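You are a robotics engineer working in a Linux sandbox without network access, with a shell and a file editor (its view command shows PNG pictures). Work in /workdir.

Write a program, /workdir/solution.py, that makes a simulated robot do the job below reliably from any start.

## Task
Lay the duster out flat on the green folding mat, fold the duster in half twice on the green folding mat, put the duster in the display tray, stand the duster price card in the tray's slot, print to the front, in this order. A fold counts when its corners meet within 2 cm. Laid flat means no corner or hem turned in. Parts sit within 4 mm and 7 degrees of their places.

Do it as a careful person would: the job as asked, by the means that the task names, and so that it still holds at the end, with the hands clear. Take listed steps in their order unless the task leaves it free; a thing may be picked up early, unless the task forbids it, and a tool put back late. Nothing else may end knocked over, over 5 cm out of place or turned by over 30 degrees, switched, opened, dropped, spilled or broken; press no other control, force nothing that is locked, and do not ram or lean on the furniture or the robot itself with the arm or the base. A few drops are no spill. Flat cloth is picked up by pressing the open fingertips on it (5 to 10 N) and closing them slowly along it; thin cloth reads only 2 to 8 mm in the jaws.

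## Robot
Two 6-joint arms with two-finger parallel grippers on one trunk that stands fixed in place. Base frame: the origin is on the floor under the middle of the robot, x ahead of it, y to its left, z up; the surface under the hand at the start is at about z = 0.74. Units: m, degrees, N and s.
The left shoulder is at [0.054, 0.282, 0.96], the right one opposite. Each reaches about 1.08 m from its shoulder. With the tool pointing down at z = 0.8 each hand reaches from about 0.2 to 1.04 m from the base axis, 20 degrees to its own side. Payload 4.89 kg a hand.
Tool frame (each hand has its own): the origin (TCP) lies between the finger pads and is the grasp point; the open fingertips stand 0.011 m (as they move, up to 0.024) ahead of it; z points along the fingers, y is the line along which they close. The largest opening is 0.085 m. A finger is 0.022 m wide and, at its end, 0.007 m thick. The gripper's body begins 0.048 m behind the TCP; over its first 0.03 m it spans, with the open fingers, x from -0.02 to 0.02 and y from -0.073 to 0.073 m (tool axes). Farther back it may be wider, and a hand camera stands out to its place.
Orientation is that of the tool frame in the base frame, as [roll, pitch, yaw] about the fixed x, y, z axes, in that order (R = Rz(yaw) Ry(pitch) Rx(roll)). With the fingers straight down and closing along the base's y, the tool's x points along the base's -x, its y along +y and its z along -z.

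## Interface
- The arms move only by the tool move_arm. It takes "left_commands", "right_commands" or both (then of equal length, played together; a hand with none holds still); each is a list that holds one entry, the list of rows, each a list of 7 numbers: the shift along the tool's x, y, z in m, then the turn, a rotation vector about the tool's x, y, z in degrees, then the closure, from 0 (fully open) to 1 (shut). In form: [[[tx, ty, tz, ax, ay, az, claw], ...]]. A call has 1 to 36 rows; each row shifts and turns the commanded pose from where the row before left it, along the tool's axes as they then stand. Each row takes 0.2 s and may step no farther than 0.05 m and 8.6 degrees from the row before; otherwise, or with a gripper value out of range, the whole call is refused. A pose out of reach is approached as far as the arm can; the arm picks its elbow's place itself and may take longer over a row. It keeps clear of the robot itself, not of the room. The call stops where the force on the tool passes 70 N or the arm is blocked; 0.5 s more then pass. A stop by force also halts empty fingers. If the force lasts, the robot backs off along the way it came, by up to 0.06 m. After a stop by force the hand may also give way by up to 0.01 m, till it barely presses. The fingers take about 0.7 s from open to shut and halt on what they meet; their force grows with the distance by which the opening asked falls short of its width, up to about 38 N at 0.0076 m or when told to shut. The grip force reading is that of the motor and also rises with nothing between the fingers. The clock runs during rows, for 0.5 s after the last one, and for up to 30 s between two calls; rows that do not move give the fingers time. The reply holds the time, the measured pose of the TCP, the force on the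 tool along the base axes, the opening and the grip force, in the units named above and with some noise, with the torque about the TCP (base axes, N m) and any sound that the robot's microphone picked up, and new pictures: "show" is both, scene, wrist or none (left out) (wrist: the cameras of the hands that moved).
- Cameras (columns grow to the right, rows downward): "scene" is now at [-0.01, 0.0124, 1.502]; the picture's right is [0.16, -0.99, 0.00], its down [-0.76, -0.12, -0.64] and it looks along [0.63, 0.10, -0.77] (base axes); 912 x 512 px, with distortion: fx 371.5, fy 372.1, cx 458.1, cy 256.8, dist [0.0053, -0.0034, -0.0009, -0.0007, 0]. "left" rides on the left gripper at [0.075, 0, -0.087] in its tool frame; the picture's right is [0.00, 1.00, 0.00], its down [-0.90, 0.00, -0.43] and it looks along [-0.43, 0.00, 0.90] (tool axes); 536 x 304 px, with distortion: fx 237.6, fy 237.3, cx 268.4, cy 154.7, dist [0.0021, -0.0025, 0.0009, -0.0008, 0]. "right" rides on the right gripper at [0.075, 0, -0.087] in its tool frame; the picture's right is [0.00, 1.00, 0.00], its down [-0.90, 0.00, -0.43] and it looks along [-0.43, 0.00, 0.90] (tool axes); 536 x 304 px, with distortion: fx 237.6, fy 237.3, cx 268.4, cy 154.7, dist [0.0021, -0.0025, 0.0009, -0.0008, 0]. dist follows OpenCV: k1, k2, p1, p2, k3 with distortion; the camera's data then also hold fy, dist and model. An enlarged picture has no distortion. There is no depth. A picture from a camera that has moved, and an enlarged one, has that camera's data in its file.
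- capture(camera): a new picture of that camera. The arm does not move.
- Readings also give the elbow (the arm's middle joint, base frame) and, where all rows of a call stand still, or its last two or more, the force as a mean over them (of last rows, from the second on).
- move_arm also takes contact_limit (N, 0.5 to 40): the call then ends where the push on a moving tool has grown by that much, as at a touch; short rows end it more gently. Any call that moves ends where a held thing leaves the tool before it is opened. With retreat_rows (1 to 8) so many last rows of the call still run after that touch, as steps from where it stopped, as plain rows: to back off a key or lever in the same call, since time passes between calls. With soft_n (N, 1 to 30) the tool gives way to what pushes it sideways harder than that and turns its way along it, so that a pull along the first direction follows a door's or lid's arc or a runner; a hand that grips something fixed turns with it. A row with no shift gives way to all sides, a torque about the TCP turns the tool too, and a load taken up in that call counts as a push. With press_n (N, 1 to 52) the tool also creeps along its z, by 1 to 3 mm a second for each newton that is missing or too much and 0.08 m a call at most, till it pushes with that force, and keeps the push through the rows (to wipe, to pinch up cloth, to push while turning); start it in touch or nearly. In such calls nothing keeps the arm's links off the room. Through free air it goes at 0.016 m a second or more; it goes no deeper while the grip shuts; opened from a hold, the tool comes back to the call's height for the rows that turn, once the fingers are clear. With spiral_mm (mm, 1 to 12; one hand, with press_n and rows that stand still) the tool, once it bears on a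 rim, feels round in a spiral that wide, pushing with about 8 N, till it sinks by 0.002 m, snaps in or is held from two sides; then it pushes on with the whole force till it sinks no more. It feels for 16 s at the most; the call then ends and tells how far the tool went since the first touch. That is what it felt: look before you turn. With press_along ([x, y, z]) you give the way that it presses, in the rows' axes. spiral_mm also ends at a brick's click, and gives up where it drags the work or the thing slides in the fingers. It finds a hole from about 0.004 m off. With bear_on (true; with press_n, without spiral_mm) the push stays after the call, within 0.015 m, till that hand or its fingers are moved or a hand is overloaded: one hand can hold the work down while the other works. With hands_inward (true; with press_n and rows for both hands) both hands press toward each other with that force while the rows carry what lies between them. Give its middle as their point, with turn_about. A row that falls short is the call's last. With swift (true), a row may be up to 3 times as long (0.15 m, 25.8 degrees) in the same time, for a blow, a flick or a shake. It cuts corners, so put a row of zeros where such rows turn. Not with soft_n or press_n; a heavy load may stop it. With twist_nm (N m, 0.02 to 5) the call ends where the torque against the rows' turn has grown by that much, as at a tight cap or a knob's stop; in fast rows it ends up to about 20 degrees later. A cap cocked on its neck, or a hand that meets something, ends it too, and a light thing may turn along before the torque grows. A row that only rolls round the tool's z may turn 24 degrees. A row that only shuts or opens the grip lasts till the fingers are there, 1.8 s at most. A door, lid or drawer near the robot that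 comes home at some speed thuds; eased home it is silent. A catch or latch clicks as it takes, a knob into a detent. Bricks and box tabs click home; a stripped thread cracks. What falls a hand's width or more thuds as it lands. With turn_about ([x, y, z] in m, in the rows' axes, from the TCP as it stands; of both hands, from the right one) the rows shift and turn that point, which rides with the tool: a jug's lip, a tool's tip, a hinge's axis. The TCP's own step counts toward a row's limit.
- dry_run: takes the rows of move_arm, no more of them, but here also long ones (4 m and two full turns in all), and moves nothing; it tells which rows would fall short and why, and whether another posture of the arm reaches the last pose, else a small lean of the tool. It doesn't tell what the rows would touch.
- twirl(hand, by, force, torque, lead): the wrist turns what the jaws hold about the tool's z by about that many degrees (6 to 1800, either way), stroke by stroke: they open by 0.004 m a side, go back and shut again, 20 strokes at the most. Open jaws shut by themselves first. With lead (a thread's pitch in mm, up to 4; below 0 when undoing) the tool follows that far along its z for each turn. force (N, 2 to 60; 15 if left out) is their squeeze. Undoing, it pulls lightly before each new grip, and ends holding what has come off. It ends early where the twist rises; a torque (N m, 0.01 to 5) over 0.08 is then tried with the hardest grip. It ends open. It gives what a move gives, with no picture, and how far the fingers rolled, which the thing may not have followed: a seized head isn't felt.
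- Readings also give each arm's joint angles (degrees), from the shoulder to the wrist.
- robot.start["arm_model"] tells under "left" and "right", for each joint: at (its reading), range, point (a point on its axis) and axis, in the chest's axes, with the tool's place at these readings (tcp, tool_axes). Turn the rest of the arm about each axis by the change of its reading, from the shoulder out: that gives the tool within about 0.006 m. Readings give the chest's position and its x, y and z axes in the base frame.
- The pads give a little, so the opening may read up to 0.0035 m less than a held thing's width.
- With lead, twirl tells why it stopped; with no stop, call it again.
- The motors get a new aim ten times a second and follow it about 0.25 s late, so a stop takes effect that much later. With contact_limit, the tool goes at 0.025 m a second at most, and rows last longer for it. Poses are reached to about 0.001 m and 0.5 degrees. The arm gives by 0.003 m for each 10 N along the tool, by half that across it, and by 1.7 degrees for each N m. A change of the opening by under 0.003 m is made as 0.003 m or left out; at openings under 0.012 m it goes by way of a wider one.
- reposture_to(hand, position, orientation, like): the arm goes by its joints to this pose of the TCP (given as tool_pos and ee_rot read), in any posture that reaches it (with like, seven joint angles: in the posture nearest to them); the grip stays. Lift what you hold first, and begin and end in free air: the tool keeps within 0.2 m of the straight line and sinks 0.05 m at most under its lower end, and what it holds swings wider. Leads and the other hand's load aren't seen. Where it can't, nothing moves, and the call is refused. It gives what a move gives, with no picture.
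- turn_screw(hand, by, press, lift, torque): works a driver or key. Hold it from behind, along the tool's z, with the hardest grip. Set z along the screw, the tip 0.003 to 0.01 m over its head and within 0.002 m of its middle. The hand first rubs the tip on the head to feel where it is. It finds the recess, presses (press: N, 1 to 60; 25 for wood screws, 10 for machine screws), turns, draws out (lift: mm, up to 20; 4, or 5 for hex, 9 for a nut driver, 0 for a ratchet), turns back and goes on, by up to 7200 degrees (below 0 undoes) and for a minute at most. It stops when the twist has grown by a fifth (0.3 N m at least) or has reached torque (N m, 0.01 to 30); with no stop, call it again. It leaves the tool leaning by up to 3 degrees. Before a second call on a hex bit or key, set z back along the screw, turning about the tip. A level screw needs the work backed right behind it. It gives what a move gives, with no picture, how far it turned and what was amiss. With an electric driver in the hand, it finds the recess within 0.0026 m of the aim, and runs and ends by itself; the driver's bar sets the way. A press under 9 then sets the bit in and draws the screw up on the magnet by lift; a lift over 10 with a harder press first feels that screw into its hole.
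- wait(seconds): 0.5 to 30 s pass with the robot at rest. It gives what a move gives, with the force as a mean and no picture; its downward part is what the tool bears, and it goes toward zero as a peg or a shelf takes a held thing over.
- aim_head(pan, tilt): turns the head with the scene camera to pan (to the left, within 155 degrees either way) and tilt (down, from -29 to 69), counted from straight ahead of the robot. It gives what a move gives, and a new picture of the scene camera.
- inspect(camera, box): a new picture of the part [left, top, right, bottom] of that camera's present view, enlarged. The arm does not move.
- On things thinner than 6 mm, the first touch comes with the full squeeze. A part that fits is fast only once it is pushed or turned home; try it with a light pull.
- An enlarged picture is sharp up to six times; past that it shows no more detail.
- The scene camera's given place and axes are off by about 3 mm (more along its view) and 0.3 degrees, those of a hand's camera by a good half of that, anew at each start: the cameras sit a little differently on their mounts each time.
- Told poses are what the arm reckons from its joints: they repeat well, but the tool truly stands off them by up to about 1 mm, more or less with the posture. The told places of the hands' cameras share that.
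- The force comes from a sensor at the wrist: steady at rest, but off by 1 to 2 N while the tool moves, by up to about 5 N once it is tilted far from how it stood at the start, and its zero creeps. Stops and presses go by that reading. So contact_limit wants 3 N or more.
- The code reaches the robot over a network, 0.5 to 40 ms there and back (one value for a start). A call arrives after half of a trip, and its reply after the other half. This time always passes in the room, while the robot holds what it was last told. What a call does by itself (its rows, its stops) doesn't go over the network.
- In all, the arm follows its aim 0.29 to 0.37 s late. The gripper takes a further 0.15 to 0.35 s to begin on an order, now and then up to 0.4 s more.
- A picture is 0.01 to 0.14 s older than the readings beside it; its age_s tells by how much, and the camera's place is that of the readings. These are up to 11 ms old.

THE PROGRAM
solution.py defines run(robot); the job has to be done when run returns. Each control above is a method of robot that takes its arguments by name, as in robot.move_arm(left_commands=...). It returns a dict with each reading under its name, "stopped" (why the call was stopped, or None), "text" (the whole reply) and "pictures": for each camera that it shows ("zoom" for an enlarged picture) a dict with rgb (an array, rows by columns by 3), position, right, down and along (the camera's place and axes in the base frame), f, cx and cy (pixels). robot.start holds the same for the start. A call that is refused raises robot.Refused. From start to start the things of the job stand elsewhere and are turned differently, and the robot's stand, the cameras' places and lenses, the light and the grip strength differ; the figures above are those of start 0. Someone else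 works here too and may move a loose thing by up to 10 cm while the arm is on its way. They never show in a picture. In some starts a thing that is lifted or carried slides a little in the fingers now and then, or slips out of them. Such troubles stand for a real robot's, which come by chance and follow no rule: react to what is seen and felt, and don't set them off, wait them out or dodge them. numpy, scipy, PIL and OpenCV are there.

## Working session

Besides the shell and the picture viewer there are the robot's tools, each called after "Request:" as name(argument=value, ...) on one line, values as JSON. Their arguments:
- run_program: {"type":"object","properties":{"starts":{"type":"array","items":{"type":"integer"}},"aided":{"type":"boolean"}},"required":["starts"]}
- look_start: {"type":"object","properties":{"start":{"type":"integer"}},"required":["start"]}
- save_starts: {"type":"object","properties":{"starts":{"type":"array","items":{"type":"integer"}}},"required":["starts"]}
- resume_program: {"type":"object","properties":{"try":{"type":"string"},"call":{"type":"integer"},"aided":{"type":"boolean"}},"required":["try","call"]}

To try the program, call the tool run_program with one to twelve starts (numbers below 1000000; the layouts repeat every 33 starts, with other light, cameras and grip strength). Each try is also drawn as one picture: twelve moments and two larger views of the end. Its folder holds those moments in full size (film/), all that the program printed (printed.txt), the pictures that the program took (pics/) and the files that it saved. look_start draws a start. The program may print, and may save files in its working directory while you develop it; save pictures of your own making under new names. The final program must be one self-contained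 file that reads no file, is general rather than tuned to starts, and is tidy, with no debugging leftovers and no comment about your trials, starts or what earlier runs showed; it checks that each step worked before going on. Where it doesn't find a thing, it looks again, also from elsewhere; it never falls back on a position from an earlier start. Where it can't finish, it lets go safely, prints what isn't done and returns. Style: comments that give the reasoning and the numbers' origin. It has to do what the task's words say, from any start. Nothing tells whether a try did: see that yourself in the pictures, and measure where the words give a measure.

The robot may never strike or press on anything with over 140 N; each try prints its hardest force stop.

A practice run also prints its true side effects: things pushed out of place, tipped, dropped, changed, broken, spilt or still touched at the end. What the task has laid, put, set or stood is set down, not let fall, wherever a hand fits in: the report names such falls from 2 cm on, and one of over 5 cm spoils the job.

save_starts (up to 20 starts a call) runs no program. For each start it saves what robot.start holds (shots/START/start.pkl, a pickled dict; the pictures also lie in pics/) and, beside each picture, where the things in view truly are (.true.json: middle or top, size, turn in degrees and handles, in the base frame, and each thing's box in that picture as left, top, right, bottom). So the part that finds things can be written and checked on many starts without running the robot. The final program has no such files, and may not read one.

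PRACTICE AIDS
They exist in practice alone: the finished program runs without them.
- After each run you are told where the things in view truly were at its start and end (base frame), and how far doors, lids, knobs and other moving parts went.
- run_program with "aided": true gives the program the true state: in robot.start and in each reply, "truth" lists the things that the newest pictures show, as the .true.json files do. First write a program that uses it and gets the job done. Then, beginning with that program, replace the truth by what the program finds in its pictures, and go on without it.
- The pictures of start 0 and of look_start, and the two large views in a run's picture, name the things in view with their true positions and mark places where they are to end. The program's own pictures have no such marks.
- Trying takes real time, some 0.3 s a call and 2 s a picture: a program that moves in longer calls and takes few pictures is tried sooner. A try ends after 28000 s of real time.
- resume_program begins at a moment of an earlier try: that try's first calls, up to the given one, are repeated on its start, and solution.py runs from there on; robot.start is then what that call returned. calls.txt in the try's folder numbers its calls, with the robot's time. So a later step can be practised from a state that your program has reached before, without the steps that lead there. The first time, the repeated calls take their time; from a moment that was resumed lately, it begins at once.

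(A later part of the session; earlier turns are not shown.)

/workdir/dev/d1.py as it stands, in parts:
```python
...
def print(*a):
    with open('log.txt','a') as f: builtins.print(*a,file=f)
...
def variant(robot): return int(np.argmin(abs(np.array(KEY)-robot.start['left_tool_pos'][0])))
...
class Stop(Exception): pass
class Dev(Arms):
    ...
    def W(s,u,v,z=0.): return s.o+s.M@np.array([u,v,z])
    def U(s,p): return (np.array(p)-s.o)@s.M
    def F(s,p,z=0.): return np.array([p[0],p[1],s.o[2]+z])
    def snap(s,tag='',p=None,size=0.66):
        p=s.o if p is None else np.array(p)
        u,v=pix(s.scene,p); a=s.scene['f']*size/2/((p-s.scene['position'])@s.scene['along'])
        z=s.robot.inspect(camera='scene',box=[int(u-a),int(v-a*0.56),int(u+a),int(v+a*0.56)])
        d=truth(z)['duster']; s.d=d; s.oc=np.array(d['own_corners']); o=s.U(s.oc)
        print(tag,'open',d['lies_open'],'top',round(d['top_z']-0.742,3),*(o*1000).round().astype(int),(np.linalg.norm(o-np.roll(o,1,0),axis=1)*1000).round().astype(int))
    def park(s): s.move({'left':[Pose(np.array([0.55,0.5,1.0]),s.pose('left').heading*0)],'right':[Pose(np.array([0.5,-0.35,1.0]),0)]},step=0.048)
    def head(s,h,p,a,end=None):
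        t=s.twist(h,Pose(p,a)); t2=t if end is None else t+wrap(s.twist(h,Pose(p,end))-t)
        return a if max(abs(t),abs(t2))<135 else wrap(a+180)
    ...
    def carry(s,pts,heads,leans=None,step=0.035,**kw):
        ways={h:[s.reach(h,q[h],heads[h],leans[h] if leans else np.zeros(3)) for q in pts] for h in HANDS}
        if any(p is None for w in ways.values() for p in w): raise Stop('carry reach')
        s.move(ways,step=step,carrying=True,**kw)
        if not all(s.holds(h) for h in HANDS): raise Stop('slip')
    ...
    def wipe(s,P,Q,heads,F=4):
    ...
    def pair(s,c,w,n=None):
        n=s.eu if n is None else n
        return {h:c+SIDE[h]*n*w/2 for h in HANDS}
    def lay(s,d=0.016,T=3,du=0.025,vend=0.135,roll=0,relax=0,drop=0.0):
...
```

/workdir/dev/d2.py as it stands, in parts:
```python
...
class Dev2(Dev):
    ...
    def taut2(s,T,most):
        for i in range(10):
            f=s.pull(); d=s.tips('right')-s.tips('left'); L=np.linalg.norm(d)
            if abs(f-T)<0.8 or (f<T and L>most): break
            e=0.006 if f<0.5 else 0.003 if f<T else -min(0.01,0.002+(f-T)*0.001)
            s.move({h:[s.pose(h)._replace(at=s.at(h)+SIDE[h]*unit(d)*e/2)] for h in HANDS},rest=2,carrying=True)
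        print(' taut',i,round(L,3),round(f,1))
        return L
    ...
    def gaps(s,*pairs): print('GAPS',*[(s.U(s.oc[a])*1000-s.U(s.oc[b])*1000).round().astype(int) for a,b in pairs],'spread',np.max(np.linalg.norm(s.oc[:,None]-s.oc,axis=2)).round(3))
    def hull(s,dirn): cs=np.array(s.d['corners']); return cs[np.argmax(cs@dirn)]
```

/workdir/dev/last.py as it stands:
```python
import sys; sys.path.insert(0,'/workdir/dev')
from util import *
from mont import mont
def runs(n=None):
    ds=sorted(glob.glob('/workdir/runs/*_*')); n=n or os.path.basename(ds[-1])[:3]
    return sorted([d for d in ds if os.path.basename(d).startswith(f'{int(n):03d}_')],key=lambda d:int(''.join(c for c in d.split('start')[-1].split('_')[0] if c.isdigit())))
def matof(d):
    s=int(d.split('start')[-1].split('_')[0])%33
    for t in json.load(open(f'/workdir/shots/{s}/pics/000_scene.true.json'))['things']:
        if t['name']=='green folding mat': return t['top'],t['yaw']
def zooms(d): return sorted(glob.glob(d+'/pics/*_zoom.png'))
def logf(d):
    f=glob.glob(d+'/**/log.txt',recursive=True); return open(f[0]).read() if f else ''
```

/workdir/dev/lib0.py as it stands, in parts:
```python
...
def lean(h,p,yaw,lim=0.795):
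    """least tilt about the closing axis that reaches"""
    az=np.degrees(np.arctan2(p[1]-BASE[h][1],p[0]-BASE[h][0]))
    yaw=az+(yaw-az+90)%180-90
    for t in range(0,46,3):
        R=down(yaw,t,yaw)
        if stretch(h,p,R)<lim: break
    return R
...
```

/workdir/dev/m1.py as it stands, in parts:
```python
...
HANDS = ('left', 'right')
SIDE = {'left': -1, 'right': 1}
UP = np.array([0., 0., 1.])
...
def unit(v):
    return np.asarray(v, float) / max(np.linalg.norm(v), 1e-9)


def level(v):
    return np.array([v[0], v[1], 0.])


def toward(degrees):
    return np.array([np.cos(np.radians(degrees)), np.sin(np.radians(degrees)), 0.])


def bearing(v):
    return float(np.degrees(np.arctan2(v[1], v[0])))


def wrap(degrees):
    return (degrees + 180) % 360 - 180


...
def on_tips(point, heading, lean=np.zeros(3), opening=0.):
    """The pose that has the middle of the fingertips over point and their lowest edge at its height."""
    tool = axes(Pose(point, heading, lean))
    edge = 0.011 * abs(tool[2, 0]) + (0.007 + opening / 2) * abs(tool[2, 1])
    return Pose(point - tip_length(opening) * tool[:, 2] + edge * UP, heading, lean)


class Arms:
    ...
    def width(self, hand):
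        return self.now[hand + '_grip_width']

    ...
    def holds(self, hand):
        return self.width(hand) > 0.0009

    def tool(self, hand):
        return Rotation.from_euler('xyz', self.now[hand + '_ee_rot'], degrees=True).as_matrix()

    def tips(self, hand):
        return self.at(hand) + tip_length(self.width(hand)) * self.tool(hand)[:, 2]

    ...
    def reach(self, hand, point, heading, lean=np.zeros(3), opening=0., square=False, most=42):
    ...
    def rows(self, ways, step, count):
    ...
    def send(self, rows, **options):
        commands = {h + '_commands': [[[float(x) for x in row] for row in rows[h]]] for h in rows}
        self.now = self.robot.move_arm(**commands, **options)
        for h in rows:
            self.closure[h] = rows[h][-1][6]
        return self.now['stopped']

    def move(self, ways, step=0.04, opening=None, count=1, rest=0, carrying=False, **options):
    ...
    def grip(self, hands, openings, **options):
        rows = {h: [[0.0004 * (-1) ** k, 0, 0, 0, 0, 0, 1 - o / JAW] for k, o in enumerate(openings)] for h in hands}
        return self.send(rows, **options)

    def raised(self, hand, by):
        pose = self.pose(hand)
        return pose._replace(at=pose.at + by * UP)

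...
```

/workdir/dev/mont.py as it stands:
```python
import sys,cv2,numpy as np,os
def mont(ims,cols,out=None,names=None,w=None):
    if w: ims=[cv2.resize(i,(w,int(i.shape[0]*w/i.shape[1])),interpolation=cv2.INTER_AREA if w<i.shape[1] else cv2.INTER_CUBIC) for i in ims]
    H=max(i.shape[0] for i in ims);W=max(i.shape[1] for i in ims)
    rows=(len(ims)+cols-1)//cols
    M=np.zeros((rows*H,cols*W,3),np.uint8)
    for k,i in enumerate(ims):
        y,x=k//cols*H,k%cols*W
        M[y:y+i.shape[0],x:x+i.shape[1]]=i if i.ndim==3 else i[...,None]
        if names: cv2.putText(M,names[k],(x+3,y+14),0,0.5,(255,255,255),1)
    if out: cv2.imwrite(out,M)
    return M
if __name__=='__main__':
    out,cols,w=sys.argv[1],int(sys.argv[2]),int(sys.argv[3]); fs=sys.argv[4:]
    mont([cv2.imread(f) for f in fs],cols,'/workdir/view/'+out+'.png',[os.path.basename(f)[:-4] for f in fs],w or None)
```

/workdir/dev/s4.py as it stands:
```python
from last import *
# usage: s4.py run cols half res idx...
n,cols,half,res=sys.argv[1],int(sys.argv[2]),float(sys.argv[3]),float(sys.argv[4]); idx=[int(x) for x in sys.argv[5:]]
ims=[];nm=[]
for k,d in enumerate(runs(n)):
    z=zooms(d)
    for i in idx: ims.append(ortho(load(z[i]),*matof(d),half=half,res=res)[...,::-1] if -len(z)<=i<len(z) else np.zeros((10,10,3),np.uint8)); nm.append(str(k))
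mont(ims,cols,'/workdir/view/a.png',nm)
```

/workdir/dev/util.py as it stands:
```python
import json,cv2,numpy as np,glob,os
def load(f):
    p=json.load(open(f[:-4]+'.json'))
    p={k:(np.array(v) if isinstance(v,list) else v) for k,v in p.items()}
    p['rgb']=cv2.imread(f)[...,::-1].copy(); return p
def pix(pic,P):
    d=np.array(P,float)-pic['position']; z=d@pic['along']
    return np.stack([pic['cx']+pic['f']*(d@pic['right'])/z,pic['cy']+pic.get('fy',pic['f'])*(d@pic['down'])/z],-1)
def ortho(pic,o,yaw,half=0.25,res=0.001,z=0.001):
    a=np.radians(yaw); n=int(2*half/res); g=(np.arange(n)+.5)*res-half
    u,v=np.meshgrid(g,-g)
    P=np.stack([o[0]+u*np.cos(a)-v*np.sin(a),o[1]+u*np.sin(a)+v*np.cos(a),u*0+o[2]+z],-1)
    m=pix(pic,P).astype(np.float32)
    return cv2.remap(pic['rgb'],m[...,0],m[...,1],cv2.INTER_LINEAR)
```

```bash
cd /workdir; python3 dev/s4.py 018 6 0.21 0.0018 2 4 5; python3 - <<'E'
import sys; sys.path.insert(0,'/workdir/dev')
from last import *
for d in runs('018'):
    L=logf(d).splitlines(); print('\n'.join(l[:120] for l in L if not l.startswith(('laid','back','land','fold2','turned','t '))))
E
```

```text
0 {'yaw': 0} 2 0.5
take 0 [0.0024, 0.0028]
 taut 3 0.283 2.7
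ears open 1.0 top 0.005 [-168 -151    4] [ 147 -184    1] [180 132   5] [-135  165    1] [318 317 318 317]
take 0 [0.0015, 0.0015]
 taut 0 0.291 1.0
hands [-125.  134.    7.] [164. 104.   6.] [0.002, 0.0015]
fold1 open 0.54 top 0.022 [-124  195   14] [175 152  22] [181 132   4] [-135  163    1] [ 36 302  28 318]
GAPS [11 32 13] [-6 21 18] spread 0.318
GAPS [-19 -74   0] [-98  40  16] spread 0.359
take 0 [0.0, 0.002]
take 1 [0.0028, 0.002]
MOVE  0.065
 taut 7 0.284 0.8
MOVE  0.102
hands [199.  78.  79.] [-46. 217.  86.] [0.0028, 0.002]
GAPS [247 -87  -2] [  60 -250    2] spread 0.378
1 {'yaw': 45} 4 0.5
take 0 [0.0024, 0.0024]
 taut 5 0.289 4.1
ears open 1.0 top 0.005 [-158 -153    1] [ 158 -168    1] [179 148   1] [-138  165    1] [319 316 317 317]
take 0 [0.0, 0.0024]
take 1 [0.0, 0.0024]
take 2 [0.0, 0.0024]
STOPPED grip
2 {'yaw': 90} 8 0.5
take 0 [0.0023, 0.0023]
 taut 5 0.284 4.5
ears open 1.0 top 0.006 [-163 -160    3] [ 153 -186    1] [182 129   6] [-134  158    1] [319 317 316 318]
take 0 [0.0021, 0.0028]
 taut 2 0.274 1.2
hands [-115.  126.    7.] [158. 102.   7.] [0.0016, 0.0028]
fold1 open 0.47 top 0.037 [-80 144  20] [155  97   2] [182 129   5] [-136  145    1] [ 60 240  42 319]
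GAPS [57 -1 19] [-28 -32  -3] spread 0.319
GAPS [ 93 -50   4] [-165   35    6] spread 0.293
take 0 [0.0021, 0.0023]
MOVE  0.167
 taut 1 0.117 1.4
hands [ 77. 122.  14.] [190.  98.  14.] [0.0021, 0.0032]
GAPS [101 -30   0] [-132   -1    1] spread 0.149
3 {'yaw': 130} 2 0.2
take 0 [0.0023, 0.0023]
 taut 4 0.284 4.2
ears open 1.0 top 0.006 [-155 -169    4] [ 162 -187    1] [182 129   6] [-135  149    1] [319 317 317 317]
take 0 [0.0017, 0.0023]
 taut 0 0.259 1.0
hands [-107.  117.    7.] [152. 101.   7.] [0.0017, 0.0021]
fold1 open 0.48 top 0.033 [-117  105    3] [158 102   3] [181 130   6] [-137  139    1] [ 39 275  36 318]
GAPS [ 21 -33   2] [-23 -28  -3] spread 0.318
GAPS [  6 -16  19] [-11 -32  -8] spread 0.28
STOPPED reach
4 {'yaw': 0, 'rel': 'sweep'} 4 0.2
take 0 [0.0023, 0.0023]
 taut 2 0.276 2.7
ears open 1.0 top 0.006 [-158 -163    3] [ 158 -181    1] [182 135   6] [-135  156    1] [320 317 317 318]
take 0 [0.002, 0.0016]
 taut 0 0.291 0.7
hands [-124.  125.    6.] [168. 106.   6.] [0.002, 0.0016]
MOVE  0.031
MOVE  0.056
fold1 open 0.49 top 0.026 [-127  141   23] [170 132  10] [183 131   4] [-136  154    1] [ 27 297  14 320]
GAPS [  9 -13  22] [-13   1   6] spread 0.32
GAPS [ 33 -28   1] [-47  53   6] spread 0.315
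take 0 [0.0, 0.0032]
take 1 [0.0023, 0.0032]
 taut 0 0.113 1.2
hands [ 89. 148.  14.] [188.  99.  13.] [0.0023, 0.0032]
MOVE  0.078
GAPS [20 49  1] [-62  68   0] spread 0.092
5 {'yaw': 45, 'rel': 'sweep'} 8 0.2
take 0 [0.0024, 0.0024]
 taut 2 0.28 2.7
ears open 1.0 top 0.005 [-153 -164    4] [ 163 -180    1] [184 136   5] [-132  153    1] [318 316 316 317]
take 0 [0.0024, 0.0021]
 taut 3 0.296 1.9
hands [-123.  123.    8.] [171. 107.   6.] [0.0024, 0.0021]
MOVE  0.029
MOVE  0.056
fold1 open 0.49 top 0.03 [-112  153   20] [169 153   9] [186 118   5] [-132  139    1] [ 31 282  39 319]
GAPS [20 14 19] [-17  35   4] spread 0.319
GAPS [ 3  3 19] [-59  31  -1] spread 0.303
take 0 [0.0032, 0.0038]
 taut 3 0.1 2.0
hands [ 90. 143.  13.] [177.  91.  14.] [0.0032, 0.0038]
MOVE  0.024
MOVE  0.022
GAPS [49 64 -8] [   0 -112   20] spread 0.203
6 {'yaw': 90, 'rel': 'sweep'} 2 0.5
take 0 [0.0025, 0.0025]
 taut 4 0.282 2.7
ears open 1.0 top 0.005 [-162 -155    4] [ 153 -182    1] [183 134   5] [-133  163    1] [319 317 317 317]
take 0 [0.0025, 0.0011]
 taut 4 0.286 0.9
hands [-120.  132.    8.] [165. 105.   6.] [0.0025, 0.0011]
MOVE  0.026
MOVE  0.055
fold1 open 0.5 top 0.029 [-130  130   18] [161 142   5] [182 134   5] [-136  146    1] [ 24 291  23 318]
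GAPS [  6 -16  17] [-21   8   0] spread 0.318
GAPS [  96 -170   17] [-129   34   11] spread 0.325
take 0 [0.0025, 0.0028]
MOVE stopped in row 8 (left hand): the arm was blocked (arm near the other arm); the  0.087
 taut 1 0.17 1.1
MOVE  0.139
hands [134.  72. 104.] [ 15. 192. 106.] [0.0025, 0.0028]
GAPS [ 146 -101  -30] [115  23  46] spread 0.18
7 {'yaw': 45, 'z': 0.03} 4 0.5
take 0 [0.0024, 0.0029]
 taut 4 0.284 4.0
ears open 1.0 top 0.006 [-157 -158    2] [ 160 -177    1] [182 139   6] [-136  160    1] [319 317 316 319]
take 0 [0.0019, 0.0019]
 taut 1 0.284 0.8
hands [-121.  129.   31.] [163. 110.  30.] [0.0019, 0.0019]
fold1 open 0.52 top 0.033 [-100  176   33] [188 139  19] [182 139   5] [-136  157    1] [ 52 291  15 318]
GAPS [36 19 32] [ 6 -1 14] spread 0.325
GAPS [-22 -80   0] [-81  63  13] spread 0.356
take 0 [0.0, 0.0024]
take 1 [0.0, 0.0024]
take 2 [0.0019, 0.0024]
 taut 0 0.287 1.4
hands [250. 124.  38.] [ 22. 300.  40.] [0.0019, 0.0024]
GAPS [252 -37 -10] [  98 -179   -3] spread 0.391
8 {'yaw': 90, 'z': 0.03} 8 0.5
take 0 [0.0023, 0.0023]
 taut 4 0.283 3.1
ears open 1.0 top 0.006 [-154 -158    2] [ 161 -174    1] [182 142   6] [-133  158    1] [317 316 317 315]
take 0 [0.0029, 0.0016]
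 taut 1 0.271 0.8
hands [-112.  128.   32.] [158. 114.  30.] [0.0023, 0.0016]
fold1 open 0.42 top 0.034 [-115  134   34] [165  81   4] [182 139   5] [-136  144    1] [ 41 287  61 318]
GAPS [22 -9 33] [-16 -59  -1] spread 0.318
GAPS [  13 -126   22] [-60   2   0] spread 0.339
take 0 [0.0023, 0.0021]
 taut 1 0.245 1.9
hands [ 42. 116.  38.] [286. 108.  38.] [0.0023, 0.0021]
GAPS [-175 -144   13] [-213  -62  -21] spread 0.284
9 {'yaw': 20, 'z': 0.03, 'back': 25, 'tilt': 25} 2 0.2
take 0 [0.0024, 0.0024]
 taut 4 0.28 4.1
ears open 1.0 top 0.006 [-167 -153    4] [ 149 -186    1] [182 130   6] [-134  164    1] [318 318 318 319]
take 0 [0.002, 0.0]
take 1 [0.002, 0.0024]
 taut 2 0.272 1.7
hands [-114.  132.   33.] [155. 103.  34.] [0.002, 0.002]
fold1 open 0.46 top 0.039 [-123  107   39] [177  69   4] [186 108   5] [-130  154    1] [ 61 304  40 319]
GAPS [  7 -47  38] [ -9 -39  -1] spread 0.319
GAPS [55 -8  6] [-33  42  -2] spread 0.315
take 0 [0.0027, 0.0024]
 taut 0 0.078 0.7
hands [114. 120.  39.] [185.  87.  38.] [0.0027, 0.0024]
GAPS [ 31 -17   5] [  30 -132    6] spread 0.176
10 {'yaw': 45, 'tilt': 30} 4 0.2
take 0 [0.0025, 0.0029]
 taut 5 0.284 3.6
ears open 1.0 top 0.006 [-160 -160    3] [ 157 -181    1] [180 136   6] [-138  158    1] [318 317 318 318]
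take 0 [0.0022, 0.0]
take 1 [0.0022, 0.0022]
 taut 2 0.275 1.1
hands [-118.  126.    7.] [156. 107.   9.] [0.0022, 0.0022]
fold1 open 0.49 top 0.022 [-121  165    2] [165 144   6] [180 118   6] [-137  147    1] [ 24 286  30 319]
GAPS [16 18  1] [-16  25   0] spread 0.319
GAPS [-11  -2   0] [-31  62  -4] spread 0.329
STOPPED reach
11 {'yaw': 0, 'tilt': 30, 'back': 25, 'rel': 'sweep'} 8 0.2
take 0 [0.0024, 0.0028]
 taut 4 0.283 3.9
ears open 1.0 top 0.006 [-158 -157    2] [ 158 -179    1] [184 137   6] [-133  161    1] [319 317 317 318]
take 0 [0.002, 0.0]
take 1 [0.002, 0.002]
 taut 2 0.272 1.5
hands [-113.  129.   11.] [158. 109.  12.] [0.0015, 0.002]
MOVE  0.031
MOVE  0.056
fold1 open 0.51 top 0.021 [-120  175   21] [180 141   7] [187 118   5] [-130  151    1] [ 33 301  25 319]
GAPS [11 23 20] [-8 23  2] spread 0.319
GAPS [ 6 -4 13] [-59  57   4] spread 0.315
take 0 [0.0024, 0.0]
take 1 [0.0024, 0.0028]
 taut 3 0.134 0.7
hands [ 89. 140.  15.] [208.  81.  18.] [0.0024, 0.0028]
MOVE  0.022
MOVE  0.067
GAPS [-23 -56  -2] [ -45 -120   29] spread 0.169
```

View /workdir/view/a.png

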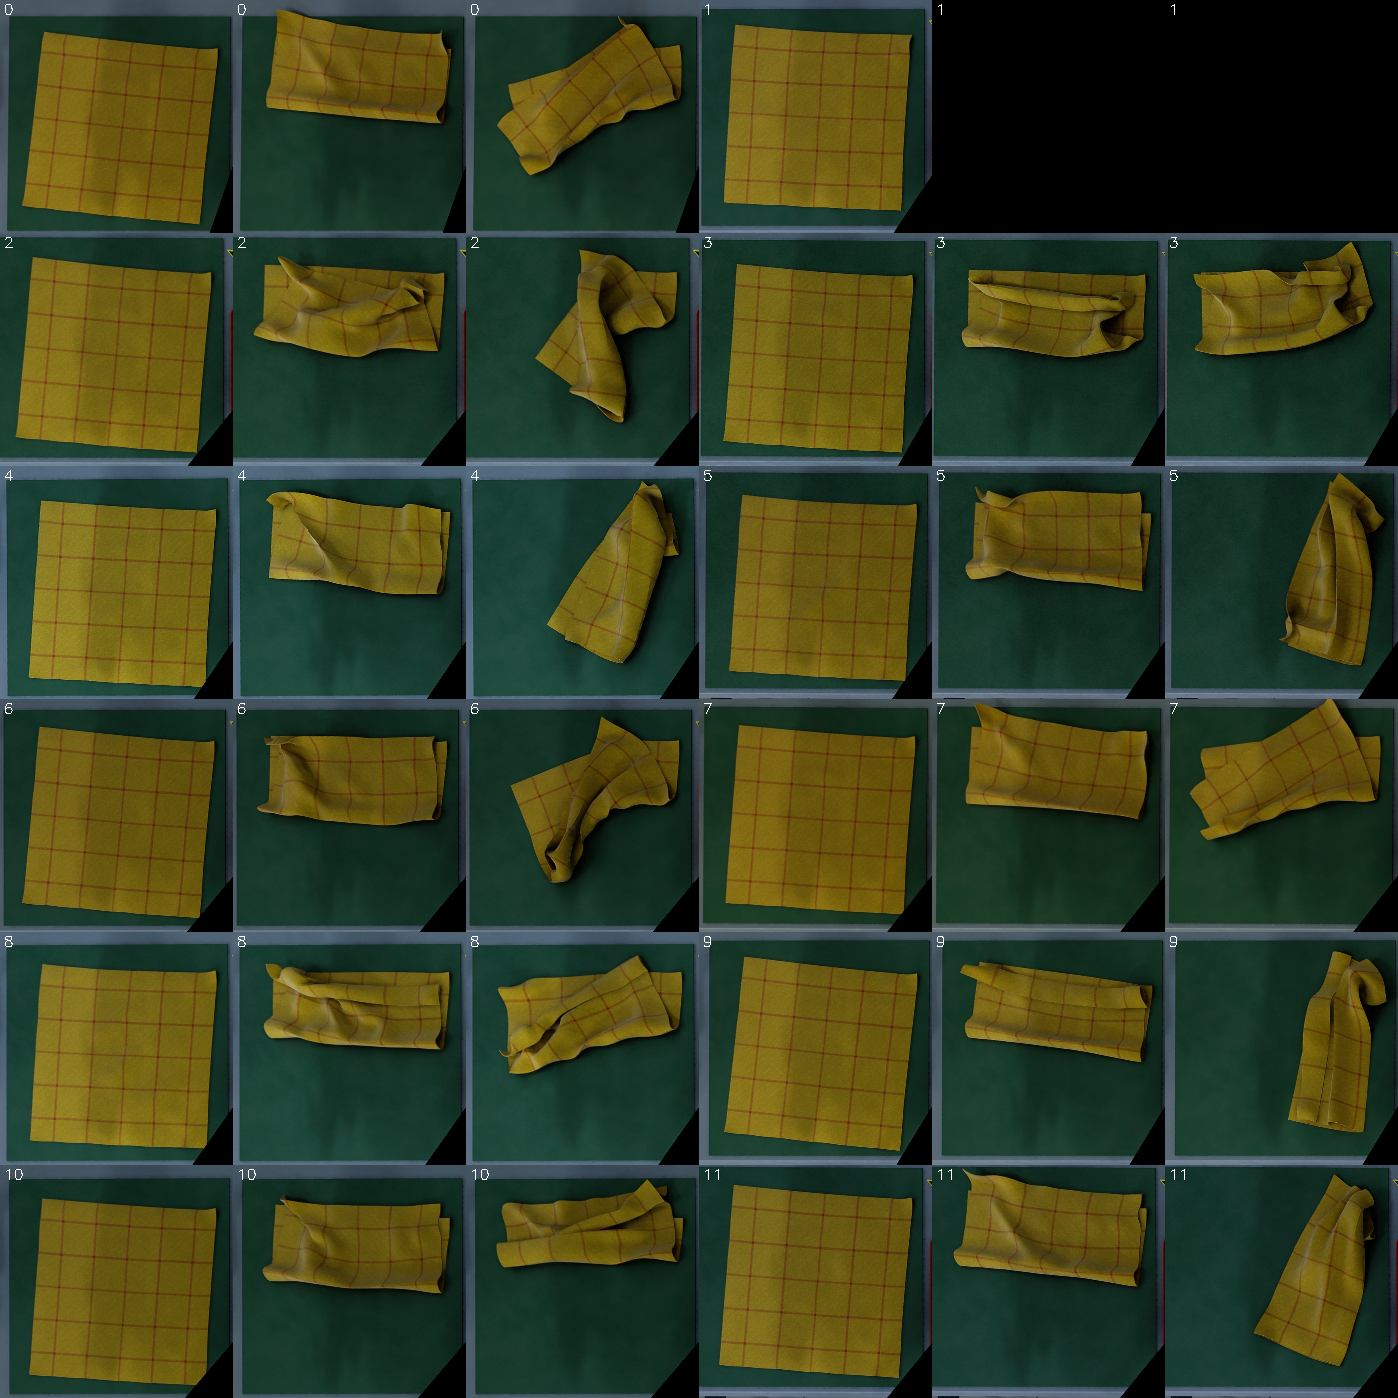

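```bash
cd /workdir; ls runs/018_start66 runs/018_start66/film; tail -22 runs/018_start66/calls.txt | cut -c1-200; python3 - <<'E'
import sys; sys.path.insert(0,'/workdir/dev')
from last import *
ims=[]
for s in (33,165,264,363):
    z=zooms(f'/workdir/runs/018_start{s}'); im=cv2.imread(z[3]); ims.append(im[40:480,120:860])
mont(ims,2,'/workdir/view/a.png',w=700)
E
```

```text
runs/018_start66:
calls.txt
film
film.png
log.txt
pics
printed.txt
solution.py

runs/018_start66/film:
00_0s.png
01_20s.png
02_27s.png
03_40s.png
04_48s.png
05_53s.png
06_60s.png
07_66s.png
08_71s.png
09_86s.png
10_100s.png
11_101s.png
13 43.1 s move_arm
14 44.2 s move_arm
15 44.2 s inspect
16 48.0 s move_arm
17 52.1 s move_arm
18 53.2 s move_arm
19 53.2 s inspect
20 57.0 s move_arm
21 60.3 s move_arm
22 61.6 s move_arm
23 65.6 s move_arm
24 65.6 s inspect
25 71.1 s move_arm
26 78.0 s move_arm
27 78.9 s move_arm
28 80.4 s move_arm
29 82.8 s move_arm
30 85.7 s move_arm
31 86.6 s move_arm
32 88.1 s move_arm
33 99.8 s move_arm
34 100.7 s move_arm
```

View /workdir/view/a.png

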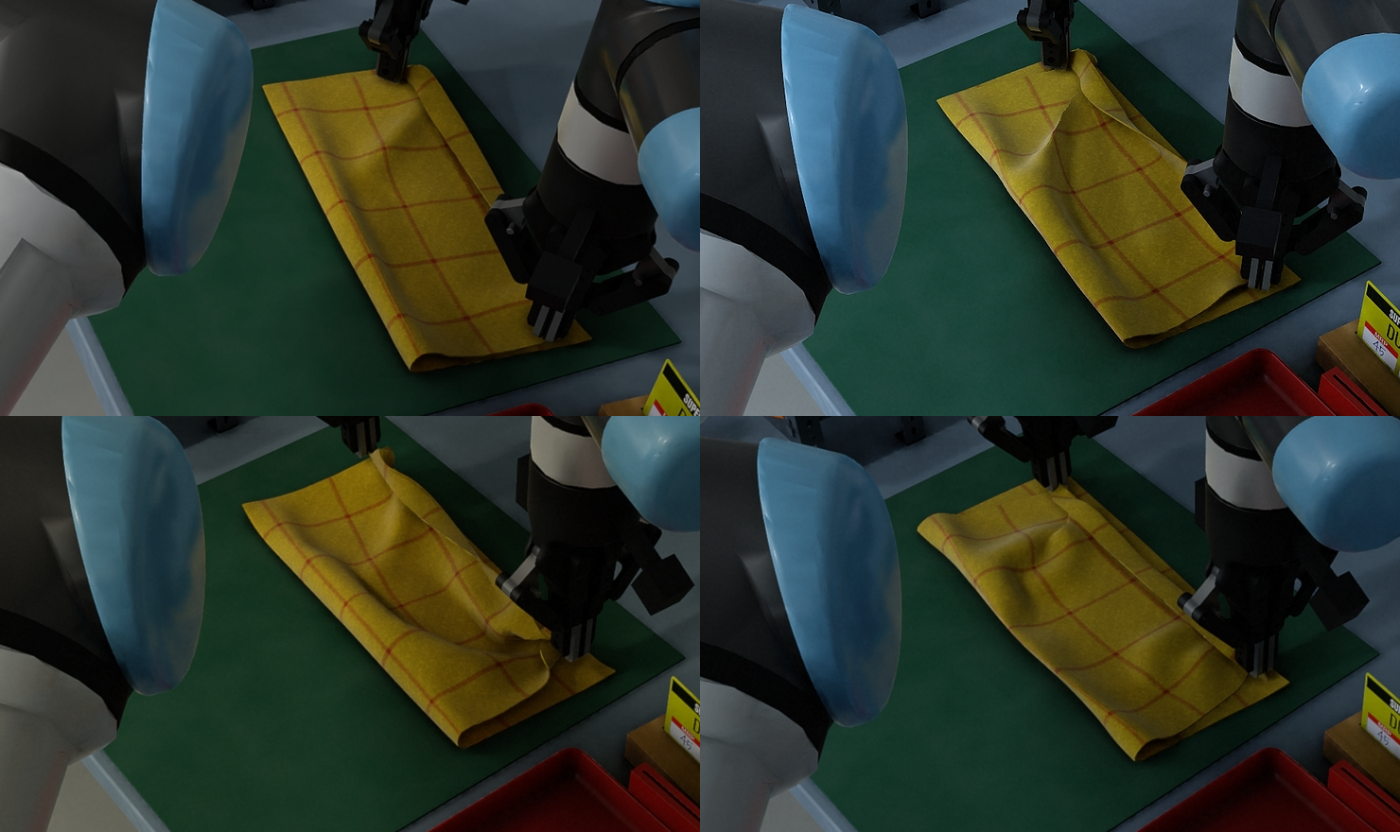

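```bash
cd /workdir; python3 - <<'E'
import sys; sys.path.insert(0,'/workdir/dev')
from last import *
im=cv2.imread('/workdir/runs/018_start66/film.png'); print(im.shape)
h=im.shape[0]; cv2.imwrite('/workdir/view/a.png',im[int(h*0.55):])
E
grep -c . runs/018_start66/printed.txt; head -c 1500 runs/018_start66/printed.txt
```

```text
(1000, 1280, 3)
0
```

View /workdir/view/a.png

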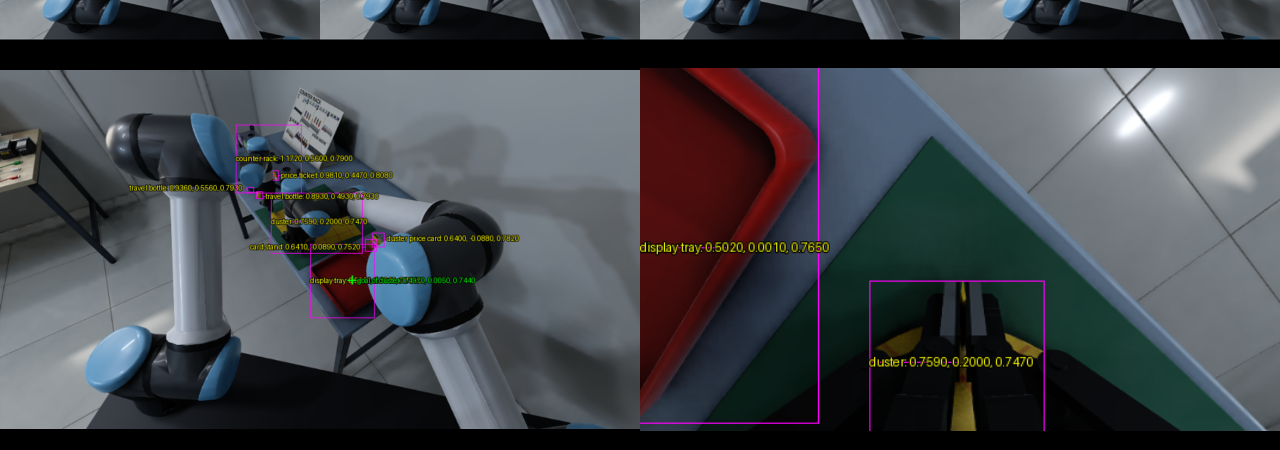

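```bash
cd /workdir; cat > dev/d3.py <<'E'
class Dev3(Dev2):
    def take(s,P,heads,op=0.065,F=5,tilt=0,end=None,again=None):
        todo=list(P); P=dict(P); out={}
        for k in range(3):
            for h in todo:
                out[h]=s.reach(h,s.F(P[h],0.002),s.head(h,P[h],heads[h],end and end[h]),toward(heads[h])*tilt,op,square=True)
                if out[h] is None: raise Stop('reach')
            up=lambda h,z:out[h]._replace(at=out[h].at+z*UP)
            s.move({h:[up(h,0.08 if k==0 else 0.03),up(h,0.025),up(h,0.008),up(h,0)] for h in todo},opening=op)
            st=s.grip(todo,[op]*4+list(np.linspace(op,0,9)[1:])+[0]*4,press_n=F)
            for j in range(2):
                if st or max(s.width(h) for h in todo)>0.009: st=s.grip(todo,[0]*6,press_n=F)
            s.move({h:[s.raised(h,0.012)] for h in todo})
            print('take',k,[s.width(h) for h in HANDS])
            todo=[h for h in todo if not s.holds(h)]
            if not todo: return {h:out[h].heading for h in P}
            op=max(op,0.075)
            for h in todo: P[h]=P[h]+toward(heads[h])*0.012
        raise Stop('grip')
    def flat(s,du=0.0):
        eu,ev=s.eu,s.ev; s.lay(roll=30,du=du); s.oc=s.true(); back=0.045
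        inw={h:bearing(ev-SIDE[h]*eu) for h in HANDS}
        oc=s.oc; P={h:oc[i]+(ev*0.03-SIDE[h]*eu*0.02) for h,i in(('left',0),('right',1))}
        s.wipe(P,{h:P[h]-ev*back+SIDE[h]*eu*0.004 for h in HANDS},inw); s.oc=s.true()
        oc=s.oc; P={h:oc[i]-(ev+SIDE[h]*eu)*0.009 for h,i in(('left',3),('right',2))}
        s.wipe(P,{h:P[h]+ev*(back-0.02)+SIDE[h]*eu*0.008 for h in HANDS},{h:bearing(-ev-SIDE[h]*eu) for h in HANDS}); s.park(); s.snap('ears')
    def true(s):
        s.snap('.'); return s.oc
    def flip(s,src,dst,z=0.006,vee=0,short=0.06,d=0.019,T=1.2,drag=None,side=0,back=0,tilt=0):
        src={h:s.F(src[h]) for h in HANDS}; D0=dst() 
        n=unit(src['right']-src['left']); e=np.cross(UP,n); sg=np.sign(e@(D0['left']-src['left'])); e=e*sg; hd={h:bearing(e-SIDE[h]*n) for h in HANDS}
        got=s.take({h:src[h]+toward(hd[h])*d for h in HANDS},hd,tilt=max(tilt,vee*1.4))
        c0=s.F((s.tips('left')+s.tips('right'))/2); w=np.linalg.norm(s.tips('left')-s.tips('right'))
        def way(cs,w,nn,lean):
            ways={h:[s.reach(h,s.pair(c,w,nn)[h],got[h]+wrap(bearing(nn)-bearing(n)),lean[h]) for c in cs] for h in HANDS}
            if any(p is None for w in ways.values() for p in w): raise Stop('carry reach')
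            return ways
        l0={h:-SIDE[h]*n*vee for h in HANDS}
        if drag is None: s.move(way([c0+e*x+zz*UP for x,zz in((0.025,0.04),(0.075,0.09),(0.12,0.10))],w,n,l0),step=0.025,carrying=True)
        else:
            n1=s.ev; s.move(way([c0+0.05*UP,(c0+drag)/2+0.04*UP],w,n,l0),step=0.025,carrying=True)
            w=s.taut2(T,w+0.015); s.move(way([drag],w,n1,l0),step=0.02,carrying=True); s.snap('hang')
        w=s.taut2(T,w+0.015); dst={h:s.F(p) for h,p in dst().items()}
        n2=unit(dst['right']-dst['left']); e2=np.cross(UP,n2)*sg; c1=(dst['left']+dst['right'])/2-e2*short+n2*side
        if not all(s.holds(h) for h in HANDS): raise Stop('slip')
        s.move(way([c1-e2*x+(z+zz)*UP for x,zz in((0.115,0.095),(0.07,0.045),(0.025,0.01),(0,0))],w,n2,{h:-SIDE[h]*n2*vee-e2*back for h in HANDS}),step=0.02,carrying=True,rest=1)
        print('hands',*[(s.U(s.tips(h))*1000).round() for h in HANDS],[s.width(h) for h in HANDS])
        s.grip(HANDS,[0.04]*3)
        s.move({h:[s.raised(h,0.1)] for h in HANDS}); s.park()
    def nudge(s,P,G,heads,F,vee=0,n=None):
        a={}
        for h in P:
            hd=s.head(h,P[h],heads[h]); far=max(P[h],P[h]+G[h],key=lambda p:np.linalg.norm(level(p-s.base[h])))
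            r=s.reach(h,s.F(far),hd,-SIDE[h]*n*vee if vee else np.zeros(3))
            if r is None: raise Stop('wipe reach')
            a[h]=on_tips(s.F(P[h],0.006),hd,r.lean)
        s.move({h:[a[h]._replace(at=a[h].at+z*UP) for z in(0.06,0.02,0.006,0)] for h in P},opening=0)
        k=int(max(np.linalg.norm(level(G[h])) for h in P)/0.005)+2; rows={}
        for h in P:
            d=s.tool(h).T@level(G[h]); e=unit(d+1e-6)*0.0002
            rows[h]=[[*e,0,0,0,1]]*5+[[*(d/k),0,0,0,1]]*k+[[*e,0,0,0,1]]*2
        s.send(rows,press_n=F); s.move({h:[s.raised(h,0.07)] for h in P}); s.park()
E
cat > dev/e13.py <<'E'
def go(s,k):
    eu,ev=s.eu,s.ev; F=[2,4][k%2]; ins=[0.012,0.022][k//2%2]; short=[0.08,0.06,0.04][k//4]; short2=[0.04,0.055,0.07][k%3]; d2=[0.017,0.023][k//3%2]; back=[0,20][k//6]
    print(k,'F',F,'ins',ins,'short',short,'short2',short2,'d2',d2,'back',back)
    s.flat(); oc=s.oc
    s.flip({'left':oc[1],'right':oc[2]},lambda:{'left':s.oc[0],'right':s.oc[3]},short=short,drag=s.W(0.22,-0.015,0.17)); s.snap('fold1'); s.gaps((1,0),(2,3))
    for it in range(3):
        oc=s.oc; top={'left':oc[1],'right':oc[2]}; low={'left':oc[0],'right':oc[3]}; n=unit(level(oc[3]-oc[0])); e=np.cross(UP,n)
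        if max(np.linalg.norm(top[h]-low[h]) for h in HANDS)<0.007: break
        G={h:level(low[h]-top[h]) for h in HANDS}; P={}
        for h in HANDS:
            if G[h]@e<-0.008: P[h]=top[h]-e*0.10-SIDE[h]*n*0.02; G[h]=G[h]-e*0.01
            else: P[h]=top[h]-(e+SIDE[h]*n)*ins
        s.nudge(P,G,{h:bearing(-e-SIDE[h]*n) for h in HANDS},F); s.snap('nudged'); s.gaps((1,0),(2,3))
    oc=s.oc; n=unit(level(oc[3]-oc[0])); e=np.cross(UP,n); fb=s.hull(n-e); ff=s.hull(-n-e)
    s.flip({'left':(oc[2]+oc[3])/2,'right':fb},lambda:{'left':(oc[0]+oc[1])/2,'right':ff},vee=10,d=d2,z=0.011,short=short2,back=back,side=-0.004); s.snap('fold2'); s.gaps((1,0),(2,0),(3,0))
    for it in range(2):
        oc=s.oc; top=(oc[2]+oc[3])/2; low=(oc[0]+oc[1])/2; G=level(low-top)
        if np.max(np.linalg.norm(oc[:,None]-oc,axis=2))<0.011: break
        P=top+n*0.10-e*0.02 if G@n>0.008 else top+(n-e)*ins
        s.nudge({'left':P,'right':P-e*(0.128-ins)},{'left':G,'right':n*(G@n)},{'left':bearing(n-e),'right':bearing(n+e)},F,vee=10,n=-e); s.snap('nudged2'); s.gaps((1,0),(2,0),(3,0))
    oc=s.oc; a=oc.mean(0); b=s.hull(-n-e); m=unit(level(b-a)); f=np.cross(UP,m); hd={h:bearing(f-SIDE[h]*m) for h in HANDS}
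    got=s.take({'left':a+toward(hd['left'])*0.022,'right':b+toward(hd['right'])*0.022},hd,tilt=14)
    w=np.linalg.norm(s.tips('left')-s.tips('right')); c=s.U((s.tips('left')+s.tips('right'))/2); le={h:-SIDE[h]*eu*10 for h in HANDS}; got={h:got[h]+wrap(bearing(eu)-bearing(m)) for h in HANDS}
    at=lambda u,v,z:s.pair(s.W(u,v,z),w)
    s.carry([at(c[0],c[1]+0.03,0.08),at(c[0],c[1]+0.08,0.16),at(c[0],c[1]+0.1,0.22),at(0.339,0.025,0.22)],got,le,step=0.025); w=s.taut2(1,w+0.01)
    s.carry([at(0.339,0.025,0.15),at(0.339,-0.02,0.11),at(0.339,-0.08,0.045),at(0.339,-0.121,0.012)],got,le,step=0.02)
    s.grip(HANDS,[0.035]*3); s.move({h:[s.raised(h,0.12)] for h in HANDS}); s.park(); s.snap('tray',s.W(0.3,0)); s.gaps((1,0),(2,0),(3,0))
    if k<3:
        for u,v,z,hd in((0.339,0.0,0.2,90),(0.339,0.06,0.14,90),(0.339,0.06,0.14,180),(0.29,0.12,0.2,90)):
            s.move({'right':[on_tips(s.W(u,v,z),bearing(eu)+hd)]},show='wrist',opening=0.085,rest=2)
def run(robot):
    s=Dev3(robot); t=time.time()
    try: go(s,variant(robot))
    except Stop as e: print('STOPPED',e)
    print('t',s.now['t'],'real',round(time.time()-t))
E
cat dev/m1.py dev/d1.py dev/d2.py dev/d3.py dev/e13.py > solution.py; python3 -c "import ast;ast.parse(open('solution.py').read())"
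```

```text
(no output)
```

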